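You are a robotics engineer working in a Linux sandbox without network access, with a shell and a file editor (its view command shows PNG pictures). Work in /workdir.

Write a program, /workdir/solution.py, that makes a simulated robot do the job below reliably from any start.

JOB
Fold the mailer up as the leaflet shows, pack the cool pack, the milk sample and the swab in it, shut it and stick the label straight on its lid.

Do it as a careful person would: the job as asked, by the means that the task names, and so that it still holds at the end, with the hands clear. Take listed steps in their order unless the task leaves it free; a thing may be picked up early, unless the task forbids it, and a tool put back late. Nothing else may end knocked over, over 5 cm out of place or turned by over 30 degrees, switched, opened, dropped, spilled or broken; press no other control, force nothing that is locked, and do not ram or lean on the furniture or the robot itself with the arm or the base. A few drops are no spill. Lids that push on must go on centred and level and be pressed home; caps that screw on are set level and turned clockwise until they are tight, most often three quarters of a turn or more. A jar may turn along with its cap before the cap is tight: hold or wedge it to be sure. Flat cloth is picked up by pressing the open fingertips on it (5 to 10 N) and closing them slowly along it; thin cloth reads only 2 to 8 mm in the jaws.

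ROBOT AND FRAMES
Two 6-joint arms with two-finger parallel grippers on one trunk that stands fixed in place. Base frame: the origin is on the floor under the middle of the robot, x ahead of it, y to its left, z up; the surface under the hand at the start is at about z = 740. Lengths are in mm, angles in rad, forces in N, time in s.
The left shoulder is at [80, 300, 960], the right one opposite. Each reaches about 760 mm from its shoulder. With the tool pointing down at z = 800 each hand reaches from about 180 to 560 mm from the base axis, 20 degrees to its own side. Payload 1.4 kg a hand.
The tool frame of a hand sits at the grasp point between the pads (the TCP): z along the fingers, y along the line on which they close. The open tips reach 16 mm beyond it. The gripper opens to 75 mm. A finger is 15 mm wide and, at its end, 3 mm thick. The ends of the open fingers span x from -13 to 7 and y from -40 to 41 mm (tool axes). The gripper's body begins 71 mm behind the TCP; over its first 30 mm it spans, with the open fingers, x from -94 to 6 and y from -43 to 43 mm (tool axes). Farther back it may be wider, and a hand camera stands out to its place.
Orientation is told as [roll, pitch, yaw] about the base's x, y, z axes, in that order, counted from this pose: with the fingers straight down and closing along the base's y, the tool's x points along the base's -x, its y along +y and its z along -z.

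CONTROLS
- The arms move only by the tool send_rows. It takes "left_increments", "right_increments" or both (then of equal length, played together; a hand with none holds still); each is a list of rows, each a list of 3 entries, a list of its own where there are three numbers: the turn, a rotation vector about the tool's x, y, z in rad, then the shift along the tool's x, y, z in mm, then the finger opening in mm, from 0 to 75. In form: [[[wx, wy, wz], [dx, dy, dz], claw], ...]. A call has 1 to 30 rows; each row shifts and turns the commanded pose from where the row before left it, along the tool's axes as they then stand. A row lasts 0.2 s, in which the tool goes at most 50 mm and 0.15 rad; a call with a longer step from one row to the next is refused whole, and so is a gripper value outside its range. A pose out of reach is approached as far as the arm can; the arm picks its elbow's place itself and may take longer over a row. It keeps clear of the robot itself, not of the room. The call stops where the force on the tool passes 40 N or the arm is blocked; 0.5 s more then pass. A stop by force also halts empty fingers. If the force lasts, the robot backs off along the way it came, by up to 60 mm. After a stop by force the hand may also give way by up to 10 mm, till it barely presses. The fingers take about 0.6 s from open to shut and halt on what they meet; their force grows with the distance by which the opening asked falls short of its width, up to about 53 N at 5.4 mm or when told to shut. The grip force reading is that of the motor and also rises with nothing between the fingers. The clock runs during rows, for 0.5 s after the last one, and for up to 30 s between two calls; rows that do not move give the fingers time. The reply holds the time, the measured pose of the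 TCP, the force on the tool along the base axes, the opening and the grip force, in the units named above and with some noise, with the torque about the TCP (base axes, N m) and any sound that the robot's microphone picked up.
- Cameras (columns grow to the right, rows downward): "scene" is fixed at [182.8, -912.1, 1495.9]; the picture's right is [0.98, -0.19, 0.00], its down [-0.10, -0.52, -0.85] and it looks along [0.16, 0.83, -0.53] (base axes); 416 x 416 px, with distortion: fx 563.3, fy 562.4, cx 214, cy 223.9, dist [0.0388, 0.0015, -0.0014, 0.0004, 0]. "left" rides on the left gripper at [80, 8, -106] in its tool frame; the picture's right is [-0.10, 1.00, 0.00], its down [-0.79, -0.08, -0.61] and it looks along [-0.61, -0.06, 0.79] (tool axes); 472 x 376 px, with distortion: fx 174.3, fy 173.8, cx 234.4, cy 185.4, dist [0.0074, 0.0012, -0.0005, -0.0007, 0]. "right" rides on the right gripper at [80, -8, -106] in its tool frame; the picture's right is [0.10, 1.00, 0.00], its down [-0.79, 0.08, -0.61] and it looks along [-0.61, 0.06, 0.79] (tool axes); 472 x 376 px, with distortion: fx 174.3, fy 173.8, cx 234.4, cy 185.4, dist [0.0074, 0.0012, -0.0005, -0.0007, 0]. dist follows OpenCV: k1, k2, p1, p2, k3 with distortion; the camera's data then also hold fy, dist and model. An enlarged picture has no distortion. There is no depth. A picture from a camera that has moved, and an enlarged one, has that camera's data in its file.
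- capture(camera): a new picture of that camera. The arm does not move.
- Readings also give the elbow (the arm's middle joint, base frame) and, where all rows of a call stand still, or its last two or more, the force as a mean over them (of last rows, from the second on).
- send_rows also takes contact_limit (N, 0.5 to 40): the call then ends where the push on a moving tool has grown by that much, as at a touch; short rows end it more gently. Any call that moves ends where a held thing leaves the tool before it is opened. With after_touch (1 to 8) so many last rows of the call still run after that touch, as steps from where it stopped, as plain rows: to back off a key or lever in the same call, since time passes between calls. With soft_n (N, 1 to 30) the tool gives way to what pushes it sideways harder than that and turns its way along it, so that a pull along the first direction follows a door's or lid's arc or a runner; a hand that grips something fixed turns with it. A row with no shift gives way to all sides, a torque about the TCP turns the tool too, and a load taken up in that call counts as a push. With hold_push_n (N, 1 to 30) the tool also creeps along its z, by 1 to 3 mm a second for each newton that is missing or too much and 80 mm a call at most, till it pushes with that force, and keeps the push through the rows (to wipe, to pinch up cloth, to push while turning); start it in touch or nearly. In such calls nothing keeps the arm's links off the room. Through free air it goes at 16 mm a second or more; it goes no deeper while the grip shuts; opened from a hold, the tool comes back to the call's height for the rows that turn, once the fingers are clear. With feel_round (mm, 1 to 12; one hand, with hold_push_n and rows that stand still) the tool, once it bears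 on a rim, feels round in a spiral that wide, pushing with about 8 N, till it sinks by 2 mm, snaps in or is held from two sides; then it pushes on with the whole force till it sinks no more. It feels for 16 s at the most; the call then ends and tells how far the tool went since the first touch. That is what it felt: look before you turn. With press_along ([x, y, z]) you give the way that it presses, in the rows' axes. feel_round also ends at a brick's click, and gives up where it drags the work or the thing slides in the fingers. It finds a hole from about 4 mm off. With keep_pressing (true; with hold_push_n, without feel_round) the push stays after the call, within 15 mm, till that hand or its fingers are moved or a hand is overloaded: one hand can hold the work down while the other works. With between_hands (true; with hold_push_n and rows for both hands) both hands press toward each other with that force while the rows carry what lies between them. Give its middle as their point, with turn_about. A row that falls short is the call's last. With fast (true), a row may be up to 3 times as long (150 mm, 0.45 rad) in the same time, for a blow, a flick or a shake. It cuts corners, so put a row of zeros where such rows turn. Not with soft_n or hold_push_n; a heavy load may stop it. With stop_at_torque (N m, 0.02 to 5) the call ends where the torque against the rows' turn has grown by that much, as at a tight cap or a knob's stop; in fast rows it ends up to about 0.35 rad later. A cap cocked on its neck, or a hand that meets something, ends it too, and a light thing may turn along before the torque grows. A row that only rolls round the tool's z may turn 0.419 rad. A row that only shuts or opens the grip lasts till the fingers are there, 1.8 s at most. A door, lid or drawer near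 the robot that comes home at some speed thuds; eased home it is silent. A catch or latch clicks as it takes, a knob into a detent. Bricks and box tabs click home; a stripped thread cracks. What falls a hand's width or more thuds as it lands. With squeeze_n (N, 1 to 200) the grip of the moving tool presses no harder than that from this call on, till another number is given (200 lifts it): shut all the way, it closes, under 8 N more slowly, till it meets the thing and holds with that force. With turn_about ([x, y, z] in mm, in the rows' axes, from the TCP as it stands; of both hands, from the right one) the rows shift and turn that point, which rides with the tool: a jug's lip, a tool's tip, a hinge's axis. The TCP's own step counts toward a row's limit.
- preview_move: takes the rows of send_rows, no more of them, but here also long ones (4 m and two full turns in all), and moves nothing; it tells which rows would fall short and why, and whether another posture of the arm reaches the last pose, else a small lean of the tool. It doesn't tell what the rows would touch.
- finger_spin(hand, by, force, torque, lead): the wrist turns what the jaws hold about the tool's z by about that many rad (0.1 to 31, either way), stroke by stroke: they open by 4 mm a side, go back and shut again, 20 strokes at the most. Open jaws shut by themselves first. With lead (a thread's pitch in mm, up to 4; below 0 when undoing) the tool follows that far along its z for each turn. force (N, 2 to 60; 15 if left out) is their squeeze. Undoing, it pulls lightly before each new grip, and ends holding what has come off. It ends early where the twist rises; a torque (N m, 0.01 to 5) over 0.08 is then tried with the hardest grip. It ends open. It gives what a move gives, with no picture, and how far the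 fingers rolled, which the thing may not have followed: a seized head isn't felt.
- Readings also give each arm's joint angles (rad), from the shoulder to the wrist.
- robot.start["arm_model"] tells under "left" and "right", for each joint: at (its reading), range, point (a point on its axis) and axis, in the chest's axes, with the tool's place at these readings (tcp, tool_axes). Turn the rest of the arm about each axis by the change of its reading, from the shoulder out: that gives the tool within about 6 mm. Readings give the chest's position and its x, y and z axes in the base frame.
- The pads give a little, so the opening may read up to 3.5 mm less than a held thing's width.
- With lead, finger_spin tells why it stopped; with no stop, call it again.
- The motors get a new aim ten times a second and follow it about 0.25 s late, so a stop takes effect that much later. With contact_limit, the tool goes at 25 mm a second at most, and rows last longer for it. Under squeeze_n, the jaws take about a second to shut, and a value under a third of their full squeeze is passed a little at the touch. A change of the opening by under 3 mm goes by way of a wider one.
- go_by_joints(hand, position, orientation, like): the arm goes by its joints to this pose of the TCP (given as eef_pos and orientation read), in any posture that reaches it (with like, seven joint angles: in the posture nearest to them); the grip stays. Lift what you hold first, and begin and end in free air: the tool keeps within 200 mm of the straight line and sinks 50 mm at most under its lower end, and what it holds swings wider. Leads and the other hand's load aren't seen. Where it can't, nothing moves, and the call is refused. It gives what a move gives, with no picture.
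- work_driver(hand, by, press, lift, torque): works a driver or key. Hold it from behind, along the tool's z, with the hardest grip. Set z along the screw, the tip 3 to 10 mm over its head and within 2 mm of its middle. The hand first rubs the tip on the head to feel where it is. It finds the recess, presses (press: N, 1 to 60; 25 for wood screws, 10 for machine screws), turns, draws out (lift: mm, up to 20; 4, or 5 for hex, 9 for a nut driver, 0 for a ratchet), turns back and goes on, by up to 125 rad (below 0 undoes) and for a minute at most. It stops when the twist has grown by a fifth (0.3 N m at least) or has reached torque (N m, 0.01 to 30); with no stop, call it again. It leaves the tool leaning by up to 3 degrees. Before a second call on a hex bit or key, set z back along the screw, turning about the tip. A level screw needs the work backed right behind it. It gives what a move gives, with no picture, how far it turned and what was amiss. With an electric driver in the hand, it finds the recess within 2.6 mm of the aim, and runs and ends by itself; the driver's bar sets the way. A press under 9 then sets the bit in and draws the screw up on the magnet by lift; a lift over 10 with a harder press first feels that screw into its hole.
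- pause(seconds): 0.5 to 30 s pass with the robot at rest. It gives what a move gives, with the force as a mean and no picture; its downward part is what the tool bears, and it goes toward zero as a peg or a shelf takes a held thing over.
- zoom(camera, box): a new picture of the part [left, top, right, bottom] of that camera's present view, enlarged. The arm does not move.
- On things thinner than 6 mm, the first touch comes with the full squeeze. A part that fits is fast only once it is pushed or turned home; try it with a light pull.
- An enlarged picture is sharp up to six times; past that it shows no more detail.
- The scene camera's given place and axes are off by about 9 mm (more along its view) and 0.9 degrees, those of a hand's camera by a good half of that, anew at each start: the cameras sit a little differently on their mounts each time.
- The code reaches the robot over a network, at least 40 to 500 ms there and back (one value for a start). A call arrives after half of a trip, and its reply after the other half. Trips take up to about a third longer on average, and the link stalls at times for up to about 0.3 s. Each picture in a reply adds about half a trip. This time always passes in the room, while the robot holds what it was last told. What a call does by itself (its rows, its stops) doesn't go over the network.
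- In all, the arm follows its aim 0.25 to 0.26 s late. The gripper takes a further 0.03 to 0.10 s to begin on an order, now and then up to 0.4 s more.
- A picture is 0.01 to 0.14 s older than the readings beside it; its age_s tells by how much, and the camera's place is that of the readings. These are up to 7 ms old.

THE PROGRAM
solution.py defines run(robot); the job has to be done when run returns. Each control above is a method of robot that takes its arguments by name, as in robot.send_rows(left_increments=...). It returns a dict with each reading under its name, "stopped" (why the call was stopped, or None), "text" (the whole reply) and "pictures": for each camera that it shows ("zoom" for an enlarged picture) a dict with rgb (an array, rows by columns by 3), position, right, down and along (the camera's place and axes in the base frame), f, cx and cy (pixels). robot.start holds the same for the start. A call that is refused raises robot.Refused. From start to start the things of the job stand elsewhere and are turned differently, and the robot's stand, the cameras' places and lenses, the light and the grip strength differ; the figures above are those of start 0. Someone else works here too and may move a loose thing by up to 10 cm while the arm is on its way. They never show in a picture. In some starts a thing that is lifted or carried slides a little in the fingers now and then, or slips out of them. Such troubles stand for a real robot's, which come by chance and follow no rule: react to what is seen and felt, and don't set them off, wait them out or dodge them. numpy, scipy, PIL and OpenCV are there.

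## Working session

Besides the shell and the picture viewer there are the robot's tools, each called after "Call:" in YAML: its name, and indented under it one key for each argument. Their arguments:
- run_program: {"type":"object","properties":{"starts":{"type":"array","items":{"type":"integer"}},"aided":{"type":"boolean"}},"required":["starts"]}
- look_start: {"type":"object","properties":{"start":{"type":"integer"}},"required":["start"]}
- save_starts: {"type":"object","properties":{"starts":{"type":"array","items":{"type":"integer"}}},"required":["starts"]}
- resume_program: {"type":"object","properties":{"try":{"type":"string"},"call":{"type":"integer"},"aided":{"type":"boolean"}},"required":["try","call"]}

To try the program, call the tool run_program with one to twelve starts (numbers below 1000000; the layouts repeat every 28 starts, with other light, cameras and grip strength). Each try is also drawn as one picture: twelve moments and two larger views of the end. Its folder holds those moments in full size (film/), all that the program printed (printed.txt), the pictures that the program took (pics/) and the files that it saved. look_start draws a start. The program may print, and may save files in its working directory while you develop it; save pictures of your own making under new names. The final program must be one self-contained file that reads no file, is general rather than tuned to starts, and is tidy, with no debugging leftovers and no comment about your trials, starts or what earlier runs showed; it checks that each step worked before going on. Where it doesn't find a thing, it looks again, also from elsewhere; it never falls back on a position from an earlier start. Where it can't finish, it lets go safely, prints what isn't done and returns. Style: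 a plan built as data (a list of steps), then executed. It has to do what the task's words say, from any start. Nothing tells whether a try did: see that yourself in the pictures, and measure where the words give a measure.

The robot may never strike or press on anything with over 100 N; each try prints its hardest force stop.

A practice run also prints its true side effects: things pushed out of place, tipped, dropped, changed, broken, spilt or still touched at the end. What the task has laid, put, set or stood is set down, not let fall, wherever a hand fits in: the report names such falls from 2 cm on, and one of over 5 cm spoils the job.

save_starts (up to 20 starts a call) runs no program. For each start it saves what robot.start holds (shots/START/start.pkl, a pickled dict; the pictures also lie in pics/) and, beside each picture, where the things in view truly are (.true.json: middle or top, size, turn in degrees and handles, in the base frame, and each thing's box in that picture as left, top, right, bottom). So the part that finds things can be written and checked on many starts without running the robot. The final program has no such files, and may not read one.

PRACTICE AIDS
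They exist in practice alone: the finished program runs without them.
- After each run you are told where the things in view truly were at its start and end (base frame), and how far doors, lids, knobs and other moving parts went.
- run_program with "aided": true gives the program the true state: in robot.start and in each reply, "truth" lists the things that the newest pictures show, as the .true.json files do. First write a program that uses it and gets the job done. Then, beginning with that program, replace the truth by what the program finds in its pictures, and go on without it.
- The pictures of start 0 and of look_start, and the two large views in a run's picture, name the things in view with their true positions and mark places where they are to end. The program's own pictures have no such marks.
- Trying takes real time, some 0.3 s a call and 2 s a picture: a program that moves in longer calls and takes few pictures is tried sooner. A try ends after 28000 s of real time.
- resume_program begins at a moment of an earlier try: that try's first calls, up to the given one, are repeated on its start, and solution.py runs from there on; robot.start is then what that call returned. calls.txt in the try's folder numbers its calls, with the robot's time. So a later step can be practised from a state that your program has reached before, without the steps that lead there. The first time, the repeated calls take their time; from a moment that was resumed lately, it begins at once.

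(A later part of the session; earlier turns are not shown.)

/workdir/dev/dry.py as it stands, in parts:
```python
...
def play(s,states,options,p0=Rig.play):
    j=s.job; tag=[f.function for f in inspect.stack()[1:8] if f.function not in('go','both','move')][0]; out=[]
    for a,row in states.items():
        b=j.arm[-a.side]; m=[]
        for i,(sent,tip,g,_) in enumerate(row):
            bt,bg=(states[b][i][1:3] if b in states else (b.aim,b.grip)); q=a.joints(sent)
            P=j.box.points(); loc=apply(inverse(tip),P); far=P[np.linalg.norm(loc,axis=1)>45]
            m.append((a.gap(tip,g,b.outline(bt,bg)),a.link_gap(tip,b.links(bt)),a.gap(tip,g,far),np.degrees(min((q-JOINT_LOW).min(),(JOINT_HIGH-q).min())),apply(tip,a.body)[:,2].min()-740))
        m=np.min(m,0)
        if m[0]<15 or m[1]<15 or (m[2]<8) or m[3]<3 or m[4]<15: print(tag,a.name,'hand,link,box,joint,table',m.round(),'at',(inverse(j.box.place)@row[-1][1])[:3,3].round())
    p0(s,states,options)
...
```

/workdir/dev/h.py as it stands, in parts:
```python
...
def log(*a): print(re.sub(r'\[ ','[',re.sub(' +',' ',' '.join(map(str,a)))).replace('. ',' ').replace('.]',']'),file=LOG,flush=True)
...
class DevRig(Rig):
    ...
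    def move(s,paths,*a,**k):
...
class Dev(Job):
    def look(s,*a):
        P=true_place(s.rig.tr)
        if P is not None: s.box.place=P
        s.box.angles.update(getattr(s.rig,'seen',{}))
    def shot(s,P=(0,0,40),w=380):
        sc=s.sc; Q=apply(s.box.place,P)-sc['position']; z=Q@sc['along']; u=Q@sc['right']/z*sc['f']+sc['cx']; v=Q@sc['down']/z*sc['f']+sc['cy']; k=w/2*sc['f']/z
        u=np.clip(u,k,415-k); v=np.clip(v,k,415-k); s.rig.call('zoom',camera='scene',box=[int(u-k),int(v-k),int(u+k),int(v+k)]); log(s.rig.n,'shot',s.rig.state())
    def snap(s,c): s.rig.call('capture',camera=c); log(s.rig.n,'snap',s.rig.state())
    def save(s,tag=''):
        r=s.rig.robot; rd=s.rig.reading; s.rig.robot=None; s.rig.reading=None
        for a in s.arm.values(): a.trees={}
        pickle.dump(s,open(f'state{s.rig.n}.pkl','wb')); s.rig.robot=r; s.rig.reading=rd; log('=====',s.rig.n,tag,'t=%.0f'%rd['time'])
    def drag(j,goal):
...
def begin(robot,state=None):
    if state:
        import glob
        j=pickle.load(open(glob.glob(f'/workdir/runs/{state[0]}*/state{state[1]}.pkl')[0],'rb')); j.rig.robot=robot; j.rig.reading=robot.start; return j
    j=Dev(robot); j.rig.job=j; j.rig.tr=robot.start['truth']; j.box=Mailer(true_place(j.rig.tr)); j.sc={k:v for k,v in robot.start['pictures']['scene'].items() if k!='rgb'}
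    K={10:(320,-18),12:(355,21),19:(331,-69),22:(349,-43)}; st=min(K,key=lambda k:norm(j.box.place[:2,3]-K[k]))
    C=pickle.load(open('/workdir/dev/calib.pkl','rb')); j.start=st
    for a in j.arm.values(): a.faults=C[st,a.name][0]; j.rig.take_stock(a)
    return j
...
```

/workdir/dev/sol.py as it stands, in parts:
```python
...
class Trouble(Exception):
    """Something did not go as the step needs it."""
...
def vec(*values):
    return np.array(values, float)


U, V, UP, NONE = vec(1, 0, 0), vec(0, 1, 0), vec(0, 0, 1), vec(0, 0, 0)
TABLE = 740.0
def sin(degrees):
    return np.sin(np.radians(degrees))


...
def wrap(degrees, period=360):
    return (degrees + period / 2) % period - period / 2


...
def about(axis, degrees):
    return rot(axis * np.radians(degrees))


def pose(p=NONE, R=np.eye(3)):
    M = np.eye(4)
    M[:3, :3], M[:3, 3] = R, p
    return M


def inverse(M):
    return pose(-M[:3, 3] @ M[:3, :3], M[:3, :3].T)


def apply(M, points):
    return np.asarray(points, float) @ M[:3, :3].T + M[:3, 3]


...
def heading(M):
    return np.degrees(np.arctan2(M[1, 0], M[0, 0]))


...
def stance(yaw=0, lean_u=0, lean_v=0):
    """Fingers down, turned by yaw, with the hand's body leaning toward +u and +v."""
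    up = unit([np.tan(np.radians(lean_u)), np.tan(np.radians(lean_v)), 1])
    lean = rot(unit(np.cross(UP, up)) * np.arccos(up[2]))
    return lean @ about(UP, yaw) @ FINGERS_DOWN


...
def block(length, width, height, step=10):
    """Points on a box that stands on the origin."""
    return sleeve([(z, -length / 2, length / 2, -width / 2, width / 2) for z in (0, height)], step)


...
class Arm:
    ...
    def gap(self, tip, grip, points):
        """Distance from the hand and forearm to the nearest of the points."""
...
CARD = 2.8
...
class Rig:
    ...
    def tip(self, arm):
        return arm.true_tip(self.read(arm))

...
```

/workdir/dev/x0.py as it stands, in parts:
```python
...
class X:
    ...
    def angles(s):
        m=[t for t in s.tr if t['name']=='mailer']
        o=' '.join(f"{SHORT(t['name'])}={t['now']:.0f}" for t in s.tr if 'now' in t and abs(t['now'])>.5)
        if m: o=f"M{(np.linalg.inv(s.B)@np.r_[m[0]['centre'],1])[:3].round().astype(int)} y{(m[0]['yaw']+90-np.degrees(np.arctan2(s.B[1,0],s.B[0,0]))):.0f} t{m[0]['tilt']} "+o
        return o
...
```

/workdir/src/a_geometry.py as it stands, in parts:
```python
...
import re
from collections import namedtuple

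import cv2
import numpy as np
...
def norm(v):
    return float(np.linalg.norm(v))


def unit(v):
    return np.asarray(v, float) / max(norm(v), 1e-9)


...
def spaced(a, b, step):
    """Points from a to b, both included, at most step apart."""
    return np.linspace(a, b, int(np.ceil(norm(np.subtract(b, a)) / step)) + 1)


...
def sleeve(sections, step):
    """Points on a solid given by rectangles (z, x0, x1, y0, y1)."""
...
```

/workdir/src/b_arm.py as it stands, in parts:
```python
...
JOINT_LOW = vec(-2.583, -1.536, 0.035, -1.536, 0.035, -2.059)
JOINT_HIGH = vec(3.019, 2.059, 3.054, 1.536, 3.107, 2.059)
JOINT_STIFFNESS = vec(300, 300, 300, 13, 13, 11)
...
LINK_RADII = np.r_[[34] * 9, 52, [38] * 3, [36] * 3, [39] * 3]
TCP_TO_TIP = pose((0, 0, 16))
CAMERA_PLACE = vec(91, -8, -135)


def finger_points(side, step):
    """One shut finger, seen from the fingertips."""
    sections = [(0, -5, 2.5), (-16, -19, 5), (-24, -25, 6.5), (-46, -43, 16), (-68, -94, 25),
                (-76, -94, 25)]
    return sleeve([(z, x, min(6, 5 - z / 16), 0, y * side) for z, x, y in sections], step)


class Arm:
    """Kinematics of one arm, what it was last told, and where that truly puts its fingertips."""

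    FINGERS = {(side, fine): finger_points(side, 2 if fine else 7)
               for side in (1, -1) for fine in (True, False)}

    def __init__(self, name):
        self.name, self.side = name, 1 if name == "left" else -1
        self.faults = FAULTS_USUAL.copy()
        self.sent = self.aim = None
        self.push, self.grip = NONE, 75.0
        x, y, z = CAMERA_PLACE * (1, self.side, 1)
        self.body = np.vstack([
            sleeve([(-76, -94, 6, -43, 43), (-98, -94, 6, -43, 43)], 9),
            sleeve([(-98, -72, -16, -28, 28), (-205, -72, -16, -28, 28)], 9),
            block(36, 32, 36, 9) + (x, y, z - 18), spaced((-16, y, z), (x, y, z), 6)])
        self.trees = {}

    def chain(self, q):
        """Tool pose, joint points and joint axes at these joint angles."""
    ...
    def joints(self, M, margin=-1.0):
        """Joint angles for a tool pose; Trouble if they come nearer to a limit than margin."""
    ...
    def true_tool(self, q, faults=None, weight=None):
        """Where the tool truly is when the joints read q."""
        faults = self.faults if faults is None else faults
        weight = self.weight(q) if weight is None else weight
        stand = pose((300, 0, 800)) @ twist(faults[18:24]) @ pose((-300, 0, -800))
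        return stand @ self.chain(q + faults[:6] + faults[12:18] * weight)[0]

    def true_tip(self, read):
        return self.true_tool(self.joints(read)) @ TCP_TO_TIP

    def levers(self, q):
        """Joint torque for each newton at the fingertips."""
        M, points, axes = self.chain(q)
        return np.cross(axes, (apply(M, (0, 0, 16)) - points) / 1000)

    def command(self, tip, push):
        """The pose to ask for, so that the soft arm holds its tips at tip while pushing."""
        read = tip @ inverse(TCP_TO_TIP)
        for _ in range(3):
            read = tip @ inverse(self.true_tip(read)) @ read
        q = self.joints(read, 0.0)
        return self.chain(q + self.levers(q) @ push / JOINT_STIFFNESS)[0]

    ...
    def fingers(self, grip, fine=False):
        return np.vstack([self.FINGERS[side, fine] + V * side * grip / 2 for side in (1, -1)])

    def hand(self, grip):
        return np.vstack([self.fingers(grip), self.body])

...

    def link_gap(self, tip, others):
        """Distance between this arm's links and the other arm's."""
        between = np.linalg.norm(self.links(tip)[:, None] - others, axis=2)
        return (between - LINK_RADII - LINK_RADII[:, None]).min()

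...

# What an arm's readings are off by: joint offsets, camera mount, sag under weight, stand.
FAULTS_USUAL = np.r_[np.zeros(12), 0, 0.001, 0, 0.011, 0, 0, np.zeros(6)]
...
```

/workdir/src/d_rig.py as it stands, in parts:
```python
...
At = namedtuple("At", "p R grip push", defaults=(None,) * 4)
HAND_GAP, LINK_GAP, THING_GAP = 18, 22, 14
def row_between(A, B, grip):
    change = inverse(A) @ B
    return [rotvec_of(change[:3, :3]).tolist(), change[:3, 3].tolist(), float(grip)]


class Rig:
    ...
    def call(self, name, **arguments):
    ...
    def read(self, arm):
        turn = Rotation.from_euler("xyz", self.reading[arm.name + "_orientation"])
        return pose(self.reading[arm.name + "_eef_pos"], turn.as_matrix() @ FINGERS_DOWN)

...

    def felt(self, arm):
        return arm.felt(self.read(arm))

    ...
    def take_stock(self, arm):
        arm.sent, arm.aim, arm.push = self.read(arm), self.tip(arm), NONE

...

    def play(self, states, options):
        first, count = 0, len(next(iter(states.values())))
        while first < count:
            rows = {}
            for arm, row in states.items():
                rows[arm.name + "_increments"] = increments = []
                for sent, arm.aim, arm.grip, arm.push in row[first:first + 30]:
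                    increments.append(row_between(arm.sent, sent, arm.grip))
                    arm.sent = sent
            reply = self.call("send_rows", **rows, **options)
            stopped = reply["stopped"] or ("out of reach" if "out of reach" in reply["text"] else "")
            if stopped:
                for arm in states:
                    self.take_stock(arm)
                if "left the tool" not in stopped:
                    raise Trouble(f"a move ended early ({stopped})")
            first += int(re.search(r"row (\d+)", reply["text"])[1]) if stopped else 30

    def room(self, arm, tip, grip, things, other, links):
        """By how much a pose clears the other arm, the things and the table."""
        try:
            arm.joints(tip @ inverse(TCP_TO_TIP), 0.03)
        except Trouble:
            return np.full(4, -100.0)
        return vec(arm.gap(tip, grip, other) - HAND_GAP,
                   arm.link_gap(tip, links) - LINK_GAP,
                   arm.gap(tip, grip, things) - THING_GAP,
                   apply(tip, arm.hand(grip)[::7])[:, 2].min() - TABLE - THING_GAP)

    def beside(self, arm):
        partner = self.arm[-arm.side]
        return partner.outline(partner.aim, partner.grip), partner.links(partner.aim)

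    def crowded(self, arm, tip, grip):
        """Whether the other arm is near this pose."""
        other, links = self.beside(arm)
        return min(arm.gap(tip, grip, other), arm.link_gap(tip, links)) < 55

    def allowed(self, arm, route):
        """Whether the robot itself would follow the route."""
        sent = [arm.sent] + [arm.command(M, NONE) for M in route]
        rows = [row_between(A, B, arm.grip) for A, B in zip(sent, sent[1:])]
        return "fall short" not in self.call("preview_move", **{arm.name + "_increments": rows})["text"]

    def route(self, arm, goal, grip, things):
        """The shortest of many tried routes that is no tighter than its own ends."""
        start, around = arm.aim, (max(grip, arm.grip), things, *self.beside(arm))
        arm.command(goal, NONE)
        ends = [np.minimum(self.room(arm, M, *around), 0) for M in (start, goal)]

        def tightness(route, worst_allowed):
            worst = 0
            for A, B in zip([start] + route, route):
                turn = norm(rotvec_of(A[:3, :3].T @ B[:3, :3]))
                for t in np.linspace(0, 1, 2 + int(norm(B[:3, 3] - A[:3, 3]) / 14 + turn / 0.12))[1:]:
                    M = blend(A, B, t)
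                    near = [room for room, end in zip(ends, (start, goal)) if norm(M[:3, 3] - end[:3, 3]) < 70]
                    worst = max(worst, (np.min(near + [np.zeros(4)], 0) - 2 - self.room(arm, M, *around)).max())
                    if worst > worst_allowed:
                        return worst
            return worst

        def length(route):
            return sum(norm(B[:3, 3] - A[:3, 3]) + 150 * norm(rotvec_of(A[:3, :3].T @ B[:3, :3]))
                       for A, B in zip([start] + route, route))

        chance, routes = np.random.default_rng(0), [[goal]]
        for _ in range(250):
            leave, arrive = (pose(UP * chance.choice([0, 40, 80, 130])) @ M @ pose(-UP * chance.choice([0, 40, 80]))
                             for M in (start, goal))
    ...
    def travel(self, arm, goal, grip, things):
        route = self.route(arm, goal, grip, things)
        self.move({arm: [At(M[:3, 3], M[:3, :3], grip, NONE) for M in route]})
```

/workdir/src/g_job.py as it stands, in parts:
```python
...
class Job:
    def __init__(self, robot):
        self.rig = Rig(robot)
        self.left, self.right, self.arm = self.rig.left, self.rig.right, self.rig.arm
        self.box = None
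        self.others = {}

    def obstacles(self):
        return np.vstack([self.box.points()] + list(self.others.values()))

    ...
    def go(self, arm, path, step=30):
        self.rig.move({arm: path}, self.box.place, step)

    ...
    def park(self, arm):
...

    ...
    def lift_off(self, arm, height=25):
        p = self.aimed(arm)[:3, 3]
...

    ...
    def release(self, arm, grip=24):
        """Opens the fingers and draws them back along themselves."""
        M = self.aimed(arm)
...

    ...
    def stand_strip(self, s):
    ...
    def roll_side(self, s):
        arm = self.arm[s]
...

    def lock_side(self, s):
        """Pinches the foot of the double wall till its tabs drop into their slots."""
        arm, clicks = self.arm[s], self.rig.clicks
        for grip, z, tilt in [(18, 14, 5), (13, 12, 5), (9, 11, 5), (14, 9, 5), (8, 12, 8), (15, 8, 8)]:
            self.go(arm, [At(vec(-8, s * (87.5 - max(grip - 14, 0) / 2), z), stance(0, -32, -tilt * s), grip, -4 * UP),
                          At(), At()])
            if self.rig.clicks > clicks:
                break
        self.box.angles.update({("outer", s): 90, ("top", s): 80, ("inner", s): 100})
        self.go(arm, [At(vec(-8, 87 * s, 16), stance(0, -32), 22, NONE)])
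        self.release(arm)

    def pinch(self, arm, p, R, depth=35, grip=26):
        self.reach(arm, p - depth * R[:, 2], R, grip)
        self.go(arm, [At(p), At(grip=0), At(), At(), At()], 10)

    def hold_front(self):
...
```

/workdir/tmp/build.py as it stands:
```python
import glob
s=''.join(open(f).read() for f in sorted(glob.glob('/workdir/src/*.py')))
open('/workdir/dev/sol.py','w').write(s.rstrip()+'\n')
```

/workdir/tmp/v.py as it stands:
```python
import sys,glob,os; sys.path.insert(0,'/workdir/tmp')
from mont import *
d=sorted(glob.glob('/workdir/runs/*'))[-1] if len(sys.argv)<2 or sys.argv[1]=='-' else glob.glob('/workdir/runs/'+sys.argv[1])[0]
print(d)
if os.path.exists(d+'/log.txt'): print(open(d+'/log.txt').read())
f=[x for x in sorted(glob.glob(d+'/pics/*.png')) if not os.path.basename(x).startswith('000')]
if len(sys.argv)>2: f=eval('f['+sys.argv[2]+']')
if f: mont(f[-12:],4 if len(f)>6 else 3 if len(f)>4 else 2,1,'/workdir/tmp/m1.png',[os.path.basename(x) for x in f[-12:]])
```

```bash
cd /workdir; python - <<'E'
s=open('src/d_rig.py').read()
i=s.index('    def play('); k=s.index('    def room(')
s=s[:i]+'''    def play(self, states, options):
        """Sends the states as rows.  A stop makes both arms forget what they were told."""
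        first, count = 0, len(next(iter(states.values())))
        while first < count:
            rows = {}
            for arm, row in states.items():
                rows[arm.name + "_increments"] = increments = []
                for sent, arm.aim, arm.grip, arm.push in row[first:first + 30]:
                    increments.append(row_between(arm.sent, sent, arm.grip))
                    arm.sent = sent
            reply = self.call("send_rows", **rows, **options)
            stopped = reply["stopped"] or ("out of reach" if "out of reach" in reply["text"] else "")
            if not stopped:
                first += 30
                continue
            idle = {arm: [(arm.sent, arm.aim, arm.grip, arm.push)] * count for arm in self.arm.values()}
            for arm in self.arm.values():
                self.take_stock(arm)
            if "left the tool" not in stopped:
                raise Trouble(f"a move ended early ({stopped})")
            states = {arm: row + row[-1:] for arm, row in (idle | states).items()}
            first, count = first + int(re.search(r"row (\\d+)", reply["text"])[1]), count + 1

'''+s[k:]
open('src/d_rig.py','w').write(s)
s=open('src/g_job.py').read()
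i=s.index('    def lock_side('); k=s.index('    def pinch(')
s=s[:i]+'''    def lock_side(self, s):
        """Pinches the foot of the double wall till its tabs are over their slots, and presses them home."""
        arm = self.arm[s]
        for grip, z in [(18, 14), (13, 12), (9, 11), (14, 9)]:
            self.go(arm, [At(vec(-8, s * (87.5 - max(grip - 14, 0) / 2), z), stance(0, -32, -5 * s), grip, -4 * UP),
                          At(), At()])
        self.box.angles.update({("outer", s): 90, ("top", s): 80, ("inner", s): 100})
        self.go(arm, [At(vec(-8, 87 * s, 16), stance(0, -32), 22, NONE), At(vec(-8, 86 * s, 76))], 12)
        self.go(arm, [At(grip=0), At(), At(vec(-8, 85.5 * s, 67))], 5)
        self.go(arm, [At(vec(-8, 85.5 * s, 62), push=-16 * UP), At(), At()], 5)
        self.lift_off(arm)

'''+s[k:]
open('src/g_job.py','w').write(s)
E
python tmp/build.py
cat > solution.py <<'E'
import sys; sys.path.insert(0,'/workdir/dev')
from h import *
@guarded
def run(robot):
    j=begin(robot,('037',170)); j.rig.chop=0; 
    try:
        j.lock_side(-1); j.look(); j.save()
        j.hold_front(); j.release(j.left); j.look(); j.save()
        j.stand_strip(1); j.look(); j.save()
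        j.roll_side(1); j.lock_side(1); j.release(j.right); j.park(j.right); j.look(); j.save()
    finally: j.shot((0,0,90),330)
E
```

```text
(no output)
```

Call:
resume_program:
  try: "037_start22"
  call: 170
  aided: true

```text
start 22: the program ran to its end; ended at 444 s after 39 calls; force stops 0; side effects: none; picture: runs/040_start22/film.png
truly, at the start (base frame, mm): mailer middle [349.0, -43.0, 741.0], turned -87.0 degrees; cool pack middle [464.0, 271.0, 750.0], turned -148.0 degrees; mailer inside top [353.0, -42.0, 743.0], turned -87.0 degrees; milk sample middle [408.0, 379.0, 757.0], turned -151.0 degrees; swab middle [607.0, 174.0, 748.0], turned -168.0 degrees; label middle [401.0, -408.0, 815.0], turned -126.0 degrees; mailer left inner wall middle [339.0, 146.0, 741.0], turned to 0.0 degrees (shut 90.0, open 0.0); mailer front wall middle [260.0, -47.0, 741.0], turned to -0.0 degrees (shut 90.0, open 0.0); mailer left wall top middle [341.0, 113.0, 741.0], turned to 0.0 degrees (shut 90.0, open 0.0); mailer right front ear middle [267.0, -161.0, 741.0], turned to -0.0 degrees (shut 90.0, open 0.0); mailer left outer wall middle [343.0, 79.0, 741.0], turned to -0.0 degrees (shut 90.0, open 0.0); mailer left front ear middle [255.0, 66.0, 741.0], turned to -0.0 degrees (shut 90.0, open 0.0); mailer left back ear middle [431.0, 76.0, 741.0], turned to 0.0 degrees (shut 90.0, open 0.0); mailer right outer wall middle [355.0, -164.0, 741.0], turned to -0.0 degrees (shut 90.0, open 0.0); mailer right wall top middle [357.0, -198.0, 741.0], turned to 0.0 degrees (shut 90.0, open 0.0); mailer back wall middle [439.0, -38.0, 741.0], turned to -0.0 degrees (shut 90.0, open 0.0)
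truly, at the end (base frame, mm): mailer middle [365.0, 8.0, 741.0], turned -91.0 degrees; cool pack middle [464.0, 271.0, 750.0], turned -148.0 degrees; mailer inside top [369.0, 8.0, 743.0], turned -91.0 degrees; swab middle [607.0, 174.0, 748.0], turned -168.0 degrees; label middle [401.0, -408.0, 815.0], turned -126.0 degrees; mailer left wall top middle [367.0, 96.0, 803.0], turned to 88.7 degrees (shut 90.0, open 0.0); mailer left inner wall middle [367.0, 92.0, 773.0], turned to 90.6 degrees (shut 90.0, open 0.0); mailer left front ear middle [334.0, 96.0, 771.0], turned to 89.5 degrees (shut 90.0, open 0.0); mailer left outer wall middle [367.0, 99.0, 772.0], turned to 89.5 degrees (shut 90.0, open 0.0); mailer left back ear middle [403.0, 95.0, 773.0], turned to 89.5 degrees (shut 90.0, open 0.0); mailer left lid wing middle [439.0, 108.0, 860.0], turned to 0.1 degrees (shut 90.0, open 0.0); mailer front wall middle [305.0, 9.0, 772.0], turned to 88.7 degrees (shut 90.0, open 0.0); mailer lid middle [436.0, 6.0, 859.0], turned to -0.4 degrees (shut 90.0, open 0.0); mailer back wall middle [427.0, 6.0, 772.0], turned to 84.3 degrees (shut 90.0, open 0.0); mailer tuck flap middle [445.0, 6.0, 943.0], turned to -0.0 degrees (shut 90.0, open 0.0); mailer right wall top middle [363.0, -80.0, 803.0], turned to 88.9 degrees (shut 90.0, open 0.0)
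truly, parts that move: mailer left inner wall turns from 90 (shut) to 0 (open) degrees: 0 at the start, 0 to 100.2 on the way, 90.6 at the end; mailer front wall turns from 90 (shut) to 0 (open) degrees: -0 at the start, -0 to 88.8 on the way, 88.7 at the end; mailer left wall top turns from 90 (shut) to 0 (open) degrees: 0 at the start, 0 to 90 on the way, 88.7 at the end; mailer right front ear turns from 90 (shut) to 0 (open) degrees: -0 at the start, -0 to 90.5 on the way, 89.5 at the end; mailer left outer wall turns from 90 (shut) to 0 (open) degrees: -0 at the start, -0 to 90.4 on the way, 89.5 at the end; mailer left front ear turns from 90 (shut) to 0 (open) degrees: -0 at the start, -0 to 90 on the way, 89.5 at the end; mailer left back ear turns from 90 (shut) to 0 (open) degrees: 0 at the start, 0 to 90.2 on the way, 89.5 at the end; mailer right outer wall turns from 90 (shut) to 0 (open) degrees: -0 at the start, -0 to 90.4 on the way, 89.5 at the end
```

```bash
cd /workdir; python tmp/v.py - | cut -c1-300
```

```text
/workdir/runs/040_start22
171 lock_side r[-10 -83 19]e[-2 2 5]F[7 -1 -18]g19.5 | M[-1 2]y-1 ri=89 rfe=90 rt=78
 !! ['heard: click, click', 'stopped in row 3 (right hand): the held thing left the tool; the commanded pose is now the measured one']
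173 lock_side r[-13 -87 9]e[-5 1 -3]F[-0 -1 -0]g13.4 | M[-2 3]y-1 rfe=90 ri=98 rt=81 rbe=90
 !! ['stopped in row 3 (right hand): the held thing left the tool; the commanded pose is now the measured one']
175 lock_side r[-13 -87 7]e[-5 1 -4]F[-0 -1 1]g9.6 | M[-1 2]y1 lbe=77 rt=83
176 lock_side r[-13 -88 6]e[-5 -0 -3]F[0 -1 -0]g13.9 | M[-1 2]y1 ri=97
177 lock_side r[-8 -88 75]e[-0 -2 -1]F[-1 1 2]g22.8 | M[-1 1]y1 
178 lock_side r[-9 -88 67]e[-1 -2 0]F[1 1 -2] | M[-1 1]y1 
179 lock_side r[-13 -90 61]e[-5 -4 -1]F[2 1 -19] | M[-1 2]y1 rt=89 ri=90
180 lift_off r[-8 -87 85]e[0 -2 -2]F[-2 1 4] | M[-1 2]y1 
===== 180 t=382
185 pinch r[-62 -37 37]e[-2 -2 -1]F[1 1 -1]g2.5 | lbe=76 front=89
186 hold_front r[-62 -38 36]e[-2 -3 -2]F[0 0 -3]g2.5 | 
187 release l[-1 99 76]e[-0 -1 -1]F[-3 2 7]g23.9 | 
===== 187 t=394
190 travel l[-8 231 15]e[-0 -1 -1]F[1 0 4] | back=84
192 stand_strip l[-11 58 90]e[-3 -3 0]F[2 -0 -4] | li=11 lt=47 lfe=90 lo=90 lbe=90
193 wait 
194 stand_strip l[-9 156 91]e[-1 -1 -2]F[-1 0 5] | li=5 lt=27 lo=48 lfe=86
===== 194 t=413
196 roll_side l[-18 84 13]e[-10 2 -4]F[2 1 -7]g21.6 | lfe=90 li=88 lo=89 lt=80
197 lock_side l[-18 85 12]e[-10 -0 -2]F[4 1 -9]g18.4 | li=98 lo=90 lt=73
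 !! ['stopped in row 3 (left hand): the held thing left the tool; the commanded pose is now the measured one']
199 lock_side l[-16 90 8]e[-8 2 -4]F[0 0 0]g13.4 | lo=90 li=100 lt=80
 !! ['heard: click, click']
200 lock_side l[-15 90 7]e[-7 2 -4]F[1 0 -1]g10.1 | lo=90
201 lock_side l[-15 90 6]e[-7 2 -3]F[1 -0 -1]g13.9 | lo=90
202 lock_side l[-8 87 76]e[0 1 -0]F[-0 0 1]g22.2 | 
203 lock_side l[-8 86 68]e[-0 1 1]F[1 -0 -2] | 
204 lock_side l[-12 88 62]e[-4 2 -0]F[2 -0 -20] | lt=88 li=91 lo=90
205 lift_off l[-8 88 87]e[0 2 0]F[0 -0 0] | lo=90
206 release r[-62 -60 78]e[-0 -0 -1]F[-1 -1 2]g24.5 | 
===== 208 t=444
209 shot 
```

View /workdir/tmp/m1.png

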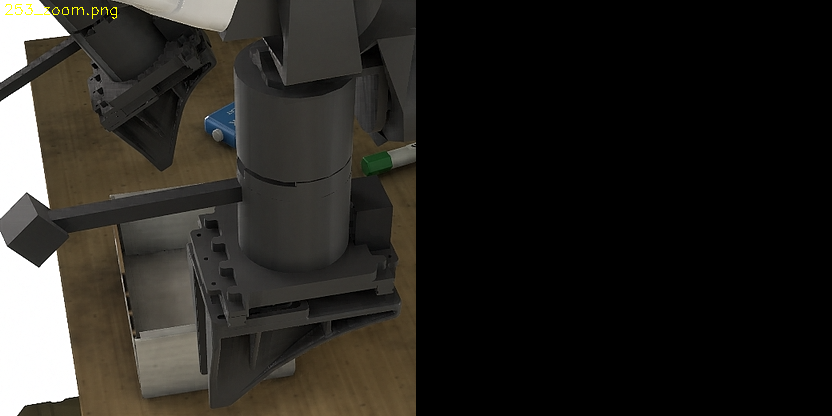

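```bash
cd /workdir; cat tmp/lay.py | head -30; python - <<'E'
import pickle,numpy as np
L=pickle.load(open('tmp/layouts.pkl','rb'))
print(type(L))
for k in range(28):
    t=L[k]; t={x['name']:x for x in t} if isinstance(t,list) else t
    o=f"{k:2d} M{t['mailer']['centre'][0]:.0f},{t['mailer']['centre'][1]:.0f},{t['mailer']['yaw']+90:.0f}"
    for n in('cool pack','milk sample','swab','label'):
        if n not in t: o+=' | ?'; continue
        c=t[n]['centre']; d=np.array(c[:2])-(60,300 if n!='label' else -300); a=(t[n]['yaw']-np.degrees(np.arctan2(d[1],d[0]))+90)%180-90
        o+=f" | {c[0]:.0f},{c[1]:.0f} r{np.hypot(*d):.0f}"+(f" a{a:.0f}" if n[0] in 'cs' else f" y{t[n]['yaw']:.0f}" if n=='label' else '')
    print(o)
print({n:t[n] for n in('cool pack','milk sample','swab','label')})
E
```

```text
import sys,glob,pickle,json; sys.path.insert(0,'/workdir/dev'); sys.path.insert(0,'/workdir/tmp')
from x0 import *
from mont import mont
S=4.2; X0,X1,Y0,Y1=60,900,-640,560
def px(P): P=np.atleast_2d(P); return np.c_[(Y1-P[:,1])/S,(X1-P[:,0])/S].round().astype(np.int32)
ims=[];L={}
for k in range(28):
    s=pickle.load(open(f'shots/{k}/start.pkl','rb')); th={}
    for f in glob.glob(f'shots/{k}/pics/*.true.json'):
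        for t in json.load(open(f))['things']: th[t['name']]=t
    L[k]=th
    ys=np.arange(Y1,Y0,-S); xs=np.arange(X1,X0,-S); P=np.stack([*np.meshgrid(xs,ys,indexing='ij'),np.full((len(xs),len(ys)),740.)],-1)
    im=np.zeros(P.shape,'u1')
    for c in['scene']:
        cam=Cam(s['pictures'][c]); q=cam.project(P).astype('f4'); w=cv2.remap(cam.rgb[:,:,::-1],q[...,0],q[...,1],cv2.INTER_LINEAR); im=np.ascontiguousarray(w)
    im=cv2.convertScaleAbs(im,alpha=1.4)
    B=truth_pose(list(th.values()))
    cv2.polylines(im,[px(OUT@B[:2,:2].T+B[:2,3])],True,(0,255,0))
    cv2.polylines(im,[px(OUT+[370,0])],True,(255,255,0))
    for n,sz,col in[('cool pack',(94,50),(255,0,0)),('milk sample',(46,46),(0,0,255)),('swab',(113,20),(0,255,255)),('label',(60,90),(255,0,255))]:
        if n in th:
            t=th[n]; R=Rz(np.radians(t['yaw']))[:2,:2]; b=np.array([[1,1],[1,-1],[-1,-1],[-1,1]])/2
            cv2.polylines(im,[px(b*t['size'][:2]@R.T+t['centre'][:2])],True,col)
            if n=='label': cv2.polylines(im,[px((b*[120,118]+[0,38])@R.T+t['centre'][:2])],True,col)
    ims.append(im)
mont(ims,6,1,'tmp/m1.png',list(range(28)))
pickle.dump(L,open('tmp/layouts.pkl','wb'))
print(set(n for t in L.values() for n in t if not n.startswith('mailer')))
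<class 'dict'>
 0 M293,24,-7 | 495,252 r438 a-60 | 391,452 r364 | 279,365 r228 a55 | 495,-201 r446 y-89
 1 M327,-90,-4 | 417,232 r363 a78 | 509,301 r449 | 538,145 r503 a44 | 498,-356 r442 y-96
 2 M290,-57,-49 | 220,200 r189 a31 | 226,309 r166 | 348,208 r302 a-12 | 239,-478 r252 y-68
 3 M379,-66,8 | 646,135 r609 a78 | 523,244 r466 | 424,240 r369 a-79 | 467,-400 r419 y-55
 4 M255,9,9 | 357,257 r300 a0 | 493,211 r442 | 452,363 r397 a-44 | 485,-282 r425 y-130
 5 M282,-75,-15 | 324,280 r265 a-30 | 455,128 r431 | 527,182 r482 a-77 | 415,-405 r370 y-115
 6 M362,-112,-6 | 634,198 r583 a-9 | 412,162 r378 | 519,92 r504 a20 | 374,-502 r373 y-61
 7 M392,-43,7 | 525,230 r470 a62 | 261,276 r202 | 453,373 r400 a-74 | 358,-398 r314 y-78
 8 M426,-50,16 | 396,345 r339 a20 | 537,232 r482 | 637,263 r578 a81 | 398,-356 r343 y-109
 9 M465,16,-33 | 479,372 r425 a31 | 368,216 r319 | 675,188 r625 a-72 | 496,-418 r452 y-81
10 M320,-18,-15 | 420,240 r365 a82 | 519,135 r488 | 599,239 r542 a73 | 535,-385 r483 y-75
11 M355,-67,-23 | 277,239 r225 a61 | 405,429 r368 | 617,227 r562 a51 | 408,-363 r354 y-109
12 M355,21,17 | 363,416 r324 a55 | 533,256 r475 | 436,261 r378 a79 | 440,-296 r380 y-96
13 M344,-38,-38 | 333,299 r273 a45 | 222,245 r171 | 497,265 r438 a-19 | 375,-403 r331 y-84
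14 M424,53,36 | 416,331 r357 a-87 | 309,314 r249 | 561,375 r507 a-50 | 512,-341 r454 y-101
15 M333,-86,0 | 481,257 r423 a12 | 385,231 r332 | 626,180 r579 a74 | 536,-360 r480 y-91
16 M432,69,-34 | 452,289 r392 a84 | 363,315 r303 | 639,267 r580 a77 | 606,-245 r549 y-81
17 M337,-147,-9 | 320,183 r285 a-34 | 487,227 r433 | 582,41 r583 a-66 | 552,-466 r519 y-87
18 M497,70,193 | 455,439 r419 a-69 | 266,327 r208 | 613,325 r554 a80 | 524,-260 r466 y-91
19 M331,-69,-13 | 279,256 r223 a-83 | 407,241 r352 | 545,206 r494 a-38 | 422,-390 r373 y-106
20 M322,-101,0 | 577,114 r549 a-80 | 313,180 r280 | 430,139 r404 a1 | 342,-446 r318 y-122
21 M354,-103,-1 | 573,236 r517 a-70 | 309,293 r249 | 255,163 r238 a-55 | 533,-410 r486 y-56
22 M349,-43,3 | 464,271 r405 a36 | 408,379 r357 | 607,174 r561 a25 | 401,-408 r358 y-126
23 M414,66,-29 | 579,472 r547 a29 | 428,304 r368 | 635,255 r577 a-45 | 571,-226 r516 y-121
24 M286,-107,-16 | 310,281 r251 a24 | 266,157 r251 | 477,161 r440 a-37 | 436,-439 r401 y-102
25 M430,83,-23 | 614,325 r555 a-3 | 425,420 r384 | 504,513 r492 a39 | 509,-223 r456 y-116
26 M397,40,-64 | 367,236 r314 a-29 | 258,228 r211 | 500,269 r441 a-21 | 498,-419 r454 y-117
27 M273,-6,-22 | 350,281 r291 a7 | 227,316 r168 | 521,151 r484 a15 | 519,-383 r466 y-52
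{'cool pack': {'name': 'cool pack', 'centre': [350.0, 281.0, 750.0], 'size': [94.0, 50.0, 20.0], 'yaw': -177.0, 'tilt': 0, 'foot_top_z': [740.0, 760.0], 'box': [245, 98, 276, 155]}, 'milk sample': {'name': 'milk sample', 'centre': [227.0, 316.0, 757.0], 'size': [46.0, 46.0, 34.0], 'yaw': 172.0, 'tilt': 0, 'foot_top_z': [740.0, 774.0], 'box': [270, 5, 311, 55]}, 'swab': {'name': 'swab', 'centre': [521.0, 151.0, 748.0], 'size': [113.0, 20.0, 17.0], 'yaw': 177.0, 'tilt': 0, 'foot_top_z': [740.0, 757.0], 'box': [199, 183, 213, 222]}, 'label': {'name': 'label', 'centre': [519.0, -383.0, 815.0], 'size': [60.0, 90.0, 0.0], 'yaw': -52.0, 'tilt': 0, 'foot_top_z': [814.0, 816.0], 'box': [-10, 241, -6, 251]}}
```

```bash
cd /workdir; ls pics pics/* | head -20; find runs -name "*.png" -path "*pics*" | head -20; cat runs/002*/solution.py | head -30
```

```text
pics:
runs/040_start22/pics/253_zoom.png
runs/035_start22/pics/213_zoom.png
runs/038_start22/pics/220_zoom.png
runs/039_start22/pics/252_zoom.png
runs/034_start22/pics/158_zoom.png
runs/036_start22/pics/219_zoom.png
runs/030_start22/pics/262_zoom.pngls: cannot access 'pics/*': No such file or directory
cat: 'runs/002*/solution.py': No such file or directory
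```

```bash
cd /workdir; python - <<'E'
s=open('src/b_arm.py').read()
s=s.replace('''        self.trees = {}

    def chain''','''        self.take(np.zeros((0, 3)))

    def take(self, load):
        """From now on the hand carries these points."""
        self.load, self.trees = load, {}

    def chain''').replace("np.vstack([self.fingers(grip), self.body])","np.vstack([self.fingers(grip), self.body, self.load])")
open('src/b_arm.py','w').write(s)
s=open('dev/h.py').read()
s=s.replace("j.rig.reading=robot.start; return j","j.rig.reading=robot.start\n        for a in j.arm.values(): a.take(getattr(a,'load',np.zeros((0,3))))\n        j.items=getattr(j,'items',{}); return j")
s=s.replace('''        s.box.angles.update(getattr(s.rig,'seen',{}))
''','''        s.box.angles.update(getattr(s.rig,'seen',{}))
    def find(s,things=None):
        for t in things or s.rig.tr:
            if t['name'] in ITEMS: s.items[t['name']]=pose((*t['centre'][:2],t['centre'][2]-ITEMS[t['name']].height/2),about(UP,t['yaw']))
    def report(s):
        for t in s.rig.tr:
            if t['name'] in ITEMS or t['name']=='label': log(t['name'],apply(inverse(s.box.place),t['centre']).round(),'yaw',round(wrap(t['yaw']-heading(s.box.place))),'tilt',t['tilt'])
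''')
open('dev/h.py','w').write(s)
s=open('src/g_job.py').read()
s=s.replace("self.others = {}","self.items = {}").replace('''    def obstacles(self):
        return np.vstack([self.box.points()] + list(self.others.values()))''','''    def obstacles(self, but=None):
        return np.vstack([self.box.points()] + [apply(place, ITEMS[name].points())
                                                for name, place in self.items.items() if name != but])''')
s=s.replace("At(grip=0), At(), At(vec(-8, 85.5 * s, 67))","At(grip=3), At(), At(vec(-8, 85.5 * s, 67))")
s+='''
    def grasp_for(self, name, goal):
        """The roomiest grip that both takes an item from where it lies and sets it down at goal."""
        item, arm, things = ITEMS[name], self.left, self.obstacles(name)
        things = cKDTree(things)
        best, most = None, 0

        def room(tip, grip, margin):
            try:
                for height in (0, 50):
                    arm.joints(pose(UP * height) @ tip @ inverse(TCP_TO_TIP), margin)
            except Trouble:
                return -1
            hand = apply(tip, arm.hand(grip))
            return min(things.query(hand[hand[:, 2] > tip[2, 3] + 8], distance_upper_bound=14)[0].min(), 14)

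        for grasp, cost in item.grasps():
            if 14 - cost <= most:
                break
            taking = room(self.items[name] @ grasp, item.width + 20, 0.08)
            for turn in item.turns if taking - cost > most else ():
                put = goal @ pose(R=about(UP, turn))
                worth = min(taking, room(put @ grasp, item.width + 8, 0.08)) - cost
                if worth > most:
                    best, most = (grasp, put), worth
        return best

    def carry(self, name, goal):
        item, arm, rig = ITEMS[name], self.left, self.rig
        grasp, put = self.grasp_for(name, goal)
        take, place = self.items[name] @ grasp, put @ grasp
        rig.travel(arm, pose(UP * (item.height + 16)) @ take, item.width + 20, self.obstacles())
        rig.move({arm: [At(take[:3, 3]), At(), At(grip=item.width), At(grip=0), At(), At(), At()]}, step=8, squeeze_n=20)
        del self.items[name]
        rig.move({arm: [At(take[:3, 3] + 25 * UP)]}, step=12)
        arm.take(apply(inverse(grasp), item.points()))
        rig.travel(arm, pose((*place[:2, 3], TABLE + 78 + grasp[2, 3]), place[:3, :3]), 0, self.obstacles())
        rig.move({arm: [At(place[:3, 3] + 8 * UP), At()]}, step=10)
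        rig.move({arm: [At(place[:3, 3], push=-3 * UP), At()]}, step=3)
        arm.take(np.zeros((0, 3)))
        rig.move({arm: [At(grip=item.width + 8, push=NONE), At(), At()]}, squeeze_n=200)
        rig.move({arm: [At(place[:3, 3] + 20 * UP), At(vec(*place[:2, 3], TABLE + 85))]}, step=12)
        self.items[name] = put
'''
open('src/g_job.py','w').write(s)
open('src/c_things.py','w').write('''# ---------------------------------------------------------------- the things to pack

class Item(namedtuple("Item", "length width height grip_height side_lean turns")):
    """An item's frame is under its middle, with x along its length."""

    def points(self):
        points = block(self.length, self.width, self.height, 7)
        if self.length == self.width:
            points[:, :2] *= np.minimum(1, self.width / 2 / (np.hypot(*points[:, :2].T) + 1e-9))[:, None]
        return points

    def grasps(self):
        """Poses of the fingertips on the item, each with a cost, the most natural first."""
        grasps = []
        for yaw in self.turns:
            for back in (0, 10, 20, 30, 40, -10):
                for side in np.arange(-self.side_lean, self.side_lean + 1, 8):
                    for along in (0, -10, 10) if self.length > self.width else (0,):
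                        R = about(UP, yaw) @ stance(0, -back, side)
                        z = self.grip_height + self.width / 2 * abs(sin(side))
                        p = R[:, 2] * (z - self.height / 2) / R[2, 2] + about(UP, yaw) @ vec(along, 0, self.height / 2)
                        grasps.append((pose(p, R), abs(back) / 15 + abs(side) / 4 + abs(along) / 8))
        return sorted(grasps, key=lambda grasp: grasp[1])


ITEMS = {"cool pack": Item(94, 50, 20, 5, 8, (0, 180)),
         "milk sample": Item(46, 46, 34, 12, 0, range(0, 360, 30)),
         "swab": Item(113, 20, 17, 3, 24, (0, 180))}
PACKED = {"cool pack": pose((4, -27, CARD)),
          "milk sample": pose((16, 34, CARD)),
          "swab": pose((0, -17, CARD + 20), about(UP, -45))}


''')
E
python tmp/build.py
cat > solution.py <<'E'
import sys; sys.path.insert(0,'/workdir/dev')
from h import *
@guarded
def run(robot):
    j=begin(robot,('040',208)); j.rig.chop=0; 
    j.find(pickle.load(open('/workdir/tmp/layouts.pkl','rb'))[22].values()); j.find()
    try:
        j.rig.travel(j.right,pose((200,-480,930),stance()),0,j.obstacles())
        for n in ITEMS:
            j.find(); j.carry(n,j.box.place@PACKED[n]); j.report(); j.save()
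        j.snap('left')
        j.rig.travel(j.left,pose((400,330,900),stance(0,-45,0)),75,j.obstacles()); j.snap('left'); j.rig.call('zoom',camera='scene',box=[300,60,415,260])
    finally: j.shot((0,0,90),330)
E
time python dev/dry.py
```

```text
carry left hand,link,box,joint,table [ 60. 378.   2.  64.  57.] at [  5. -27.  11.]
--
travel left hand,link,box,joint,table [ 60. 381.   4.   8. 103.] at [15. 34. 90.]
carry left hand,link,box,joint,table [ 60. 393. -14.   8.  89.] at [15. 34. 23.]
carry left hand,link,box,joint,table [ 60. 414. -15.   8.  81.] at [15. 34. 15.]
carry left hand,link,box,joint,table [ 60. 417. -15.   8.  81.] at [15. 34. 15.]
carry left hand,link,box,joint,table [ 60. 392. -14.   8.  91.] at [15. 34. 85.]
--
travel left hand,link,box,joint,table [ 60. 384.   2.   1.  80.] at [240. 173.  37.]
carry left hand,link,box,joint,table [ 60. 529.   6.  49.  47.] at [240. 173.   4.]
carry left hand,link,box,joint,table [ 60. 529.   7.  49.  56.] at [240. 173.  29.]
travel left hand,link,box,joint,table [ 60. 325.   3.   4.  99.] at [  2. -18.  82.]
--
[" !! ['']", " !! ['']"]
real	0m21.518s
user	0m21.401s
sys	0m0.112s
```

```bash
cd /workdir; python - <<'E'
s=open('src/g_job.py').read()
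s=s.replace("        things = cKDTree(things)\n","")
i=s.index("        def room(tip, grip, margin):"); k=s.index("        for grasp, cost in item")
s=s[:i]+'''        def room(tip, grip, rise):
            path, near = [pose(UP * height) @ tip for height in (0, rise / 2, rise)], things[things[:, 2] > tip[2, 3] - 1]
            try:
                for M in path:
                    arm.joints(M @ inverse(TCP_TO_TIP), 0.1)
            except Trouble:
                return -1
            return min(14, *(arm.gap(M, grip, near) for M in path))

'''+s[k:]
s=s.replace("item.width + 20, 0.08)","item.width + 20, 50)").replace("item.width + 8, 0.08)","item.width + 8, 76)")
open('src/g_job.py','w').write(s)
E
python tmp/build.py; time python dev/dry.py
```

```text
carry left hand,link,box,joint,table [ 60. 378.   2.  64.  57.] at [  5. -27.  11.]
--
carry left hand,link,box,joint,table [ 60. 370.   7.  41.  34.] at [20. 36. 15.]
carry left hand,link,box,joint,table [ 60. 373.   4.  41.  34.] at [20. 36. 15.]
carry left hand,link,box,joint,table [ 60. 342.   3.  41.  44.] at [20. 36. 85.]
--
['sol.Trouble: no free route for the left hand', 'route:548 < travel:552 < carry:837 < run:10 < run:89']
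real	0m27.968s
user	0m27.952s
sys	0m0.101s
```

```bash
cd /workdir; python - <<'E'
s=open('src/b_arm.py').read()
i=s.index('    def command('); k=s.index('    def felt(')
s=s[:i]+'''    def tip_at(self, q):
        return self.true_tool(q) @ TCP_TO_TIP

    def posture(self, tip, margin=0.0):
        """The joint readings at which the fingertips truly are at tip."""
        read = tip @ inverse(TCP_TO_TIP)
        for _ in range(3):
            read = tip @ inverse(self.true_tip(read)) @ read
        return self.joints(read, margin)

    def command(self, tip, push):
        """The pose to ask for, so that the soft arm holds its tips at tip while pushing."""
        q = self.posture(tip)
        return self.chain(q + self.levers(q) @ push / JOINT_STIFFNESS)[0]

'''+s[k:]
s=s.replace("return self.true_tool(self.joints(read)) @ TCP_TO_TIP","return self.tip_at(self.joints(read))")
i=s.index('    def link_gap('); k=s.index('# What an arm')
s=s[:i]+'''    def gap(self, tip, grip, tree):
        """Distance from the hand and forearm to the nearest point of the tree."""
        to_hand = tree.query(apply(tip, self.hand(grip)), distance_upper_bound=40)[0]
        to_links = tree.query(self.links(tip), distance_upper_bound=80)[0] - 38
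        return min(to_hand.min(), to_links.min(), 40)

    def link_gap(self, tip, others):
        """Distance between this arm's links and the other arm's."""
        between = np.linalg.norm(self.links(tip)[:, None] - others, axis=2)
        return (between - LINK_RADII - LINK_RADII[:, None]).min()

    def outline(self, tip, grip):
        """Points on the hand and forearm, as an obstacle for the other arm."""
        round_links = self.links(tip)[:, None] + 36 * np.vstack([np.eye(3), -np.eye(3)])
        return np.vstack([apply(tip, self.hand(grip)), round_links.reshape(-1, 3)])


'''+s[k:]
s=s.replace('''        self.take(np.zeros((0, 3)))

    def take(self, load):
        """From now on the hand carries these points."""
        self.load, self.trees = load, {}
''','''        self.load = NO_POINTS
''').replace("{(side, fine): finger_points(side, 2 if fine else 7)","{(side, fine): finger_points(side, 2 if fine else 11)")
s=s.replace("], 9),\n            sleeve([(-98, -72, -16, -28, 28), (-205, -72, -16, -28, 28)], 9),\n            block(36, 32, 36, 9) + (x, y, z - 18), spaced((-16, y, z), (x, y, z), 6)])","], 15),\n            sleeve([(-98, -72, -16, -28, 28), (-205, -72, -16, -28, 28)], 15),\n            block(36, 32, 36, 18) + (x, y, z - 18), spaced((-16, y, z), (x, y, z), 9)])")
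s=s.replace("CAMERA_PLACE = vec(91, -8, -135)\n","CAMERA_PLACE = vec(91, -8, -135)\nNO_POINTS = np.zeros((0, 3))\n")
open('src/b_arm.py','w').write(s)

s=open('src/d_rig.py').read()
i=s.index('    def room(')
s=s[:i]+'''    def beside(self, arm):
        partner = self.arm[-arm.side]
        return cKDTree(partner.outline(partner.aim, partner.grip)), partner.links(partner.aim)

    def crowded(self, arm, tip, grip):
        """Whether the other arm is near this pose."""
        other, links = self.beside(arm)
        return arm.gap(tip, grip, other) < 40 or arm.link_gap(tip, links) < 55

    def allowed(self, arm, route):
        """Whether the robot itself would follow the route."""
        route = route[::-1][::len(route) // 30 + 1][::-1]
        sent = [arm.sent] + [arm.command(M, NONE) for M in route]
        rows = [row_between(A, B, arm.grip) for A, B in zip(sent, sent[1:])]
        return "fall short" not in self.call("preview_move", **{arm.name + "_increments": rows})["text"]

    def route(self, arm, goal, grip, things):
        """A short route that is nowhere tighter than it has to be at its own ends.

        It leaves and arrives in a straight line, and goes by the joints in between.
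        """
        things, (other, links), grip = cKDTree(things), self.beside(arm), max(grip, arm.grip)

        def room(tip):
            return vec(arm.gap(tip, grip, other) - HAND_GAP, arm.link_gap(tip, links) - LINK_GAP,
                       arm.gap(tip, grip, things) - THING_GAP,
                       apply(tip, arm.hand(grip))[:, 2].min() - TABLE - THING_GAP)

        def sidings(end):
            """Straight ways from an end that lose no room, each with its last posture."""
            least, found = np.minimum(room(end), 0) - 2.5, [([end], arm.posture(end))]
            toward = unit((vec(60, 300 * arm.side, 0) - end[:3, 3]) * (1, 1, 0))
            for way in (UP, -end[:3, 2], unit(UP + toward), unit(UP + V * arm.side), unit(UP - U), V * arm.side):
                line = [end]
                with suppress(Trouble):
                    while len(line) < 11 and (room(line[-1]) > least).all():
                        if len(line) in (3, 5, 7, 10):
                            found.append((line, arm.posture(line[-1], 0.03)))
                        line = line + [pose(way * 17) @ line[-1]]
            return [(line, q) for line, q in found if room(line[-1]).min() > -3] or found

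        def distance(a, b):
            return norm((a - b) * (450, 450, 350, 230, 180, 130))

        def swing(a, b):
            return np.linspace(a, b, 2 + int(distance(a, b) / 20))[1:]

        leaving, arriving, chance, tries = sidings(arm.aim), sidings(goal), np.random.default_rng(0), []
        for spread in np.repeat([0, 0.15, 0.3, 0.5], 200):
            (out, a), (back, b) = (ways[chance.integers(len(ways))] for ways in (leaving, arriving))
            via = a + (b - a) * chance.random(6) + chance.normal(0, spread, 6) if spread else (a + b) / 2
            via = np.clip(via, np.maximum(JOINT_LOW + 0.1, (-9, -9, 0.5, -9, -9, -9)), JOINT_HIGH - 0.1)
            tries.append((17 * len(out + back) + distance(a, via) + distance(via, b), out, a, via, b, back))
        for slack in (3, 8):
            for _, out, a, via, b, back in sorted(tries, key=lambda tried: tried[0]):
                postures = np.vstack([swing(a, via), swing(via, b)])
                least = np.minimum(room(out[-1]), room(back[-1])).clip(None, 0) - slack
                if all((room(arm.tip_at(q)) > least).all() for q in chance.permutation(postures)):
                    route = out[1:] + [arm.tip_at(q) for q in postures[-2::-2][::-1]] + back[::-1]
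                    if self.allowed(arm, route):
                        return route
        raise Trouble(f"no free route for the {arm.name} hand")

    def travel(self, arm, goal, grip, things):
        route = self.route(arm, goal, grip, things)
        self.move({arm: [At(M[:3, 3], M[:3, :3], grip, NONE) for M in route]}, step=44)

'''
open('src/d_rig.py','w').write(s)
s=open('src/a_geometry.py').read()
s=s.replace("from collections import namedtuple\n","from collections import namedtuple\nfrom contextlib import suppress\n")
open('src/a_geometry.py','w').write(s)
s=open('src/g_job.py').read()
s=s.replace("arm.take(apply(inverse(grasp), item.points()))","arm.load = apply(inverse(grasp), item.points())").replace("arm.take(np.zeros((0, 3)))","arm.load = NO_POINTS")
i=s.index("        def room(tip, grip, rise):"); k=s.index("        for grasp, cost in item")
s=s[:i]+'''        def room(tip, grip, rise, near):
            path = [pose(UP * height) @ tip for height in (0, rise / 2, rise)]
            try:
                for M in path[::2]:
                    arm.posture(M, 0.1)
            except Trouble:
                return -1
            return min(14, *(arm.gap(M, grip, near) for M in path))

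        around, inside = (cKDTree(things[things[:, 2] > place[2, 3] + 1]) for place in (self.items[name], goal))
'''+s[k:]
s=s.replace("item.width + 20, 50)","item.width + 20, 50, around)").replace("item.width + 8, 76)","item.width + 8, 76, inside)")
open('src/g_job.py','w').write(s)
s=open('dev/h.py').read()
s=s.replace("a.take(getattr(a,'load',np.zeros((0,3))))","a.load=getattr(a,'load',NO_POINTS); a.body=Arm(a.name).body").replace("        for a in s.arm.values(): a.trees={}\n","")
open('dev/h.py','w').write(s)
s=open('dev/dry.py').read()
s=s.replace("a.gap(tip,g,b.outline(bt,bg))","a.gap(tip,g,cKDTree(b.outline(bt,bg)))").replace("a.gap(tip,g,far)","a.gap(tip,g,cKDTree(far))")
open('dev/dry.py','w').write(s)
E
python tmp/build.py; time python dev/dry.py; python -c "
import sys; sys.path.insert(0,'dev'); from sol import *; print(len(Arm('left').hand(10)))"
```

```text
carry left hand,link,box,joint,table [ 40. 378.   2.  64.  57.] at [  5. -27.  11.]
--
travel left hand,link,box,joint,table [ 40. 353.   5.  13. 115.] at [16. 34. 90.]
carry left hand,link,box,joint,table [ 40. 367.   1.  13.  99.] at [16. 34. 23.]
carry left hand,link,box,joint,table [ 40. 390.   2.  13.  91.] at [16. 34. 15.]
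carry left hand,link,box,joint,table [ 40. 392.   2.  13.  91.] at [16. 34. 15.]
carry left hand,link,box,joint,table [ 40. 365.   3.  13. 101.] at [16. 34. 85.]
--
travel left hand,link,box,joint,table [ 40. 344.   2.   6.  80.] at [250. 175.  37.]
--
travel left hand,link,box,joint,table [ 40. 363.   3.  35. 129.] at [ 27. 323. 160.]
[" !! ['']", " !! ['']"]
1267
real	0m15.642s
user	0m15.658s
sys	0m0.064s
```

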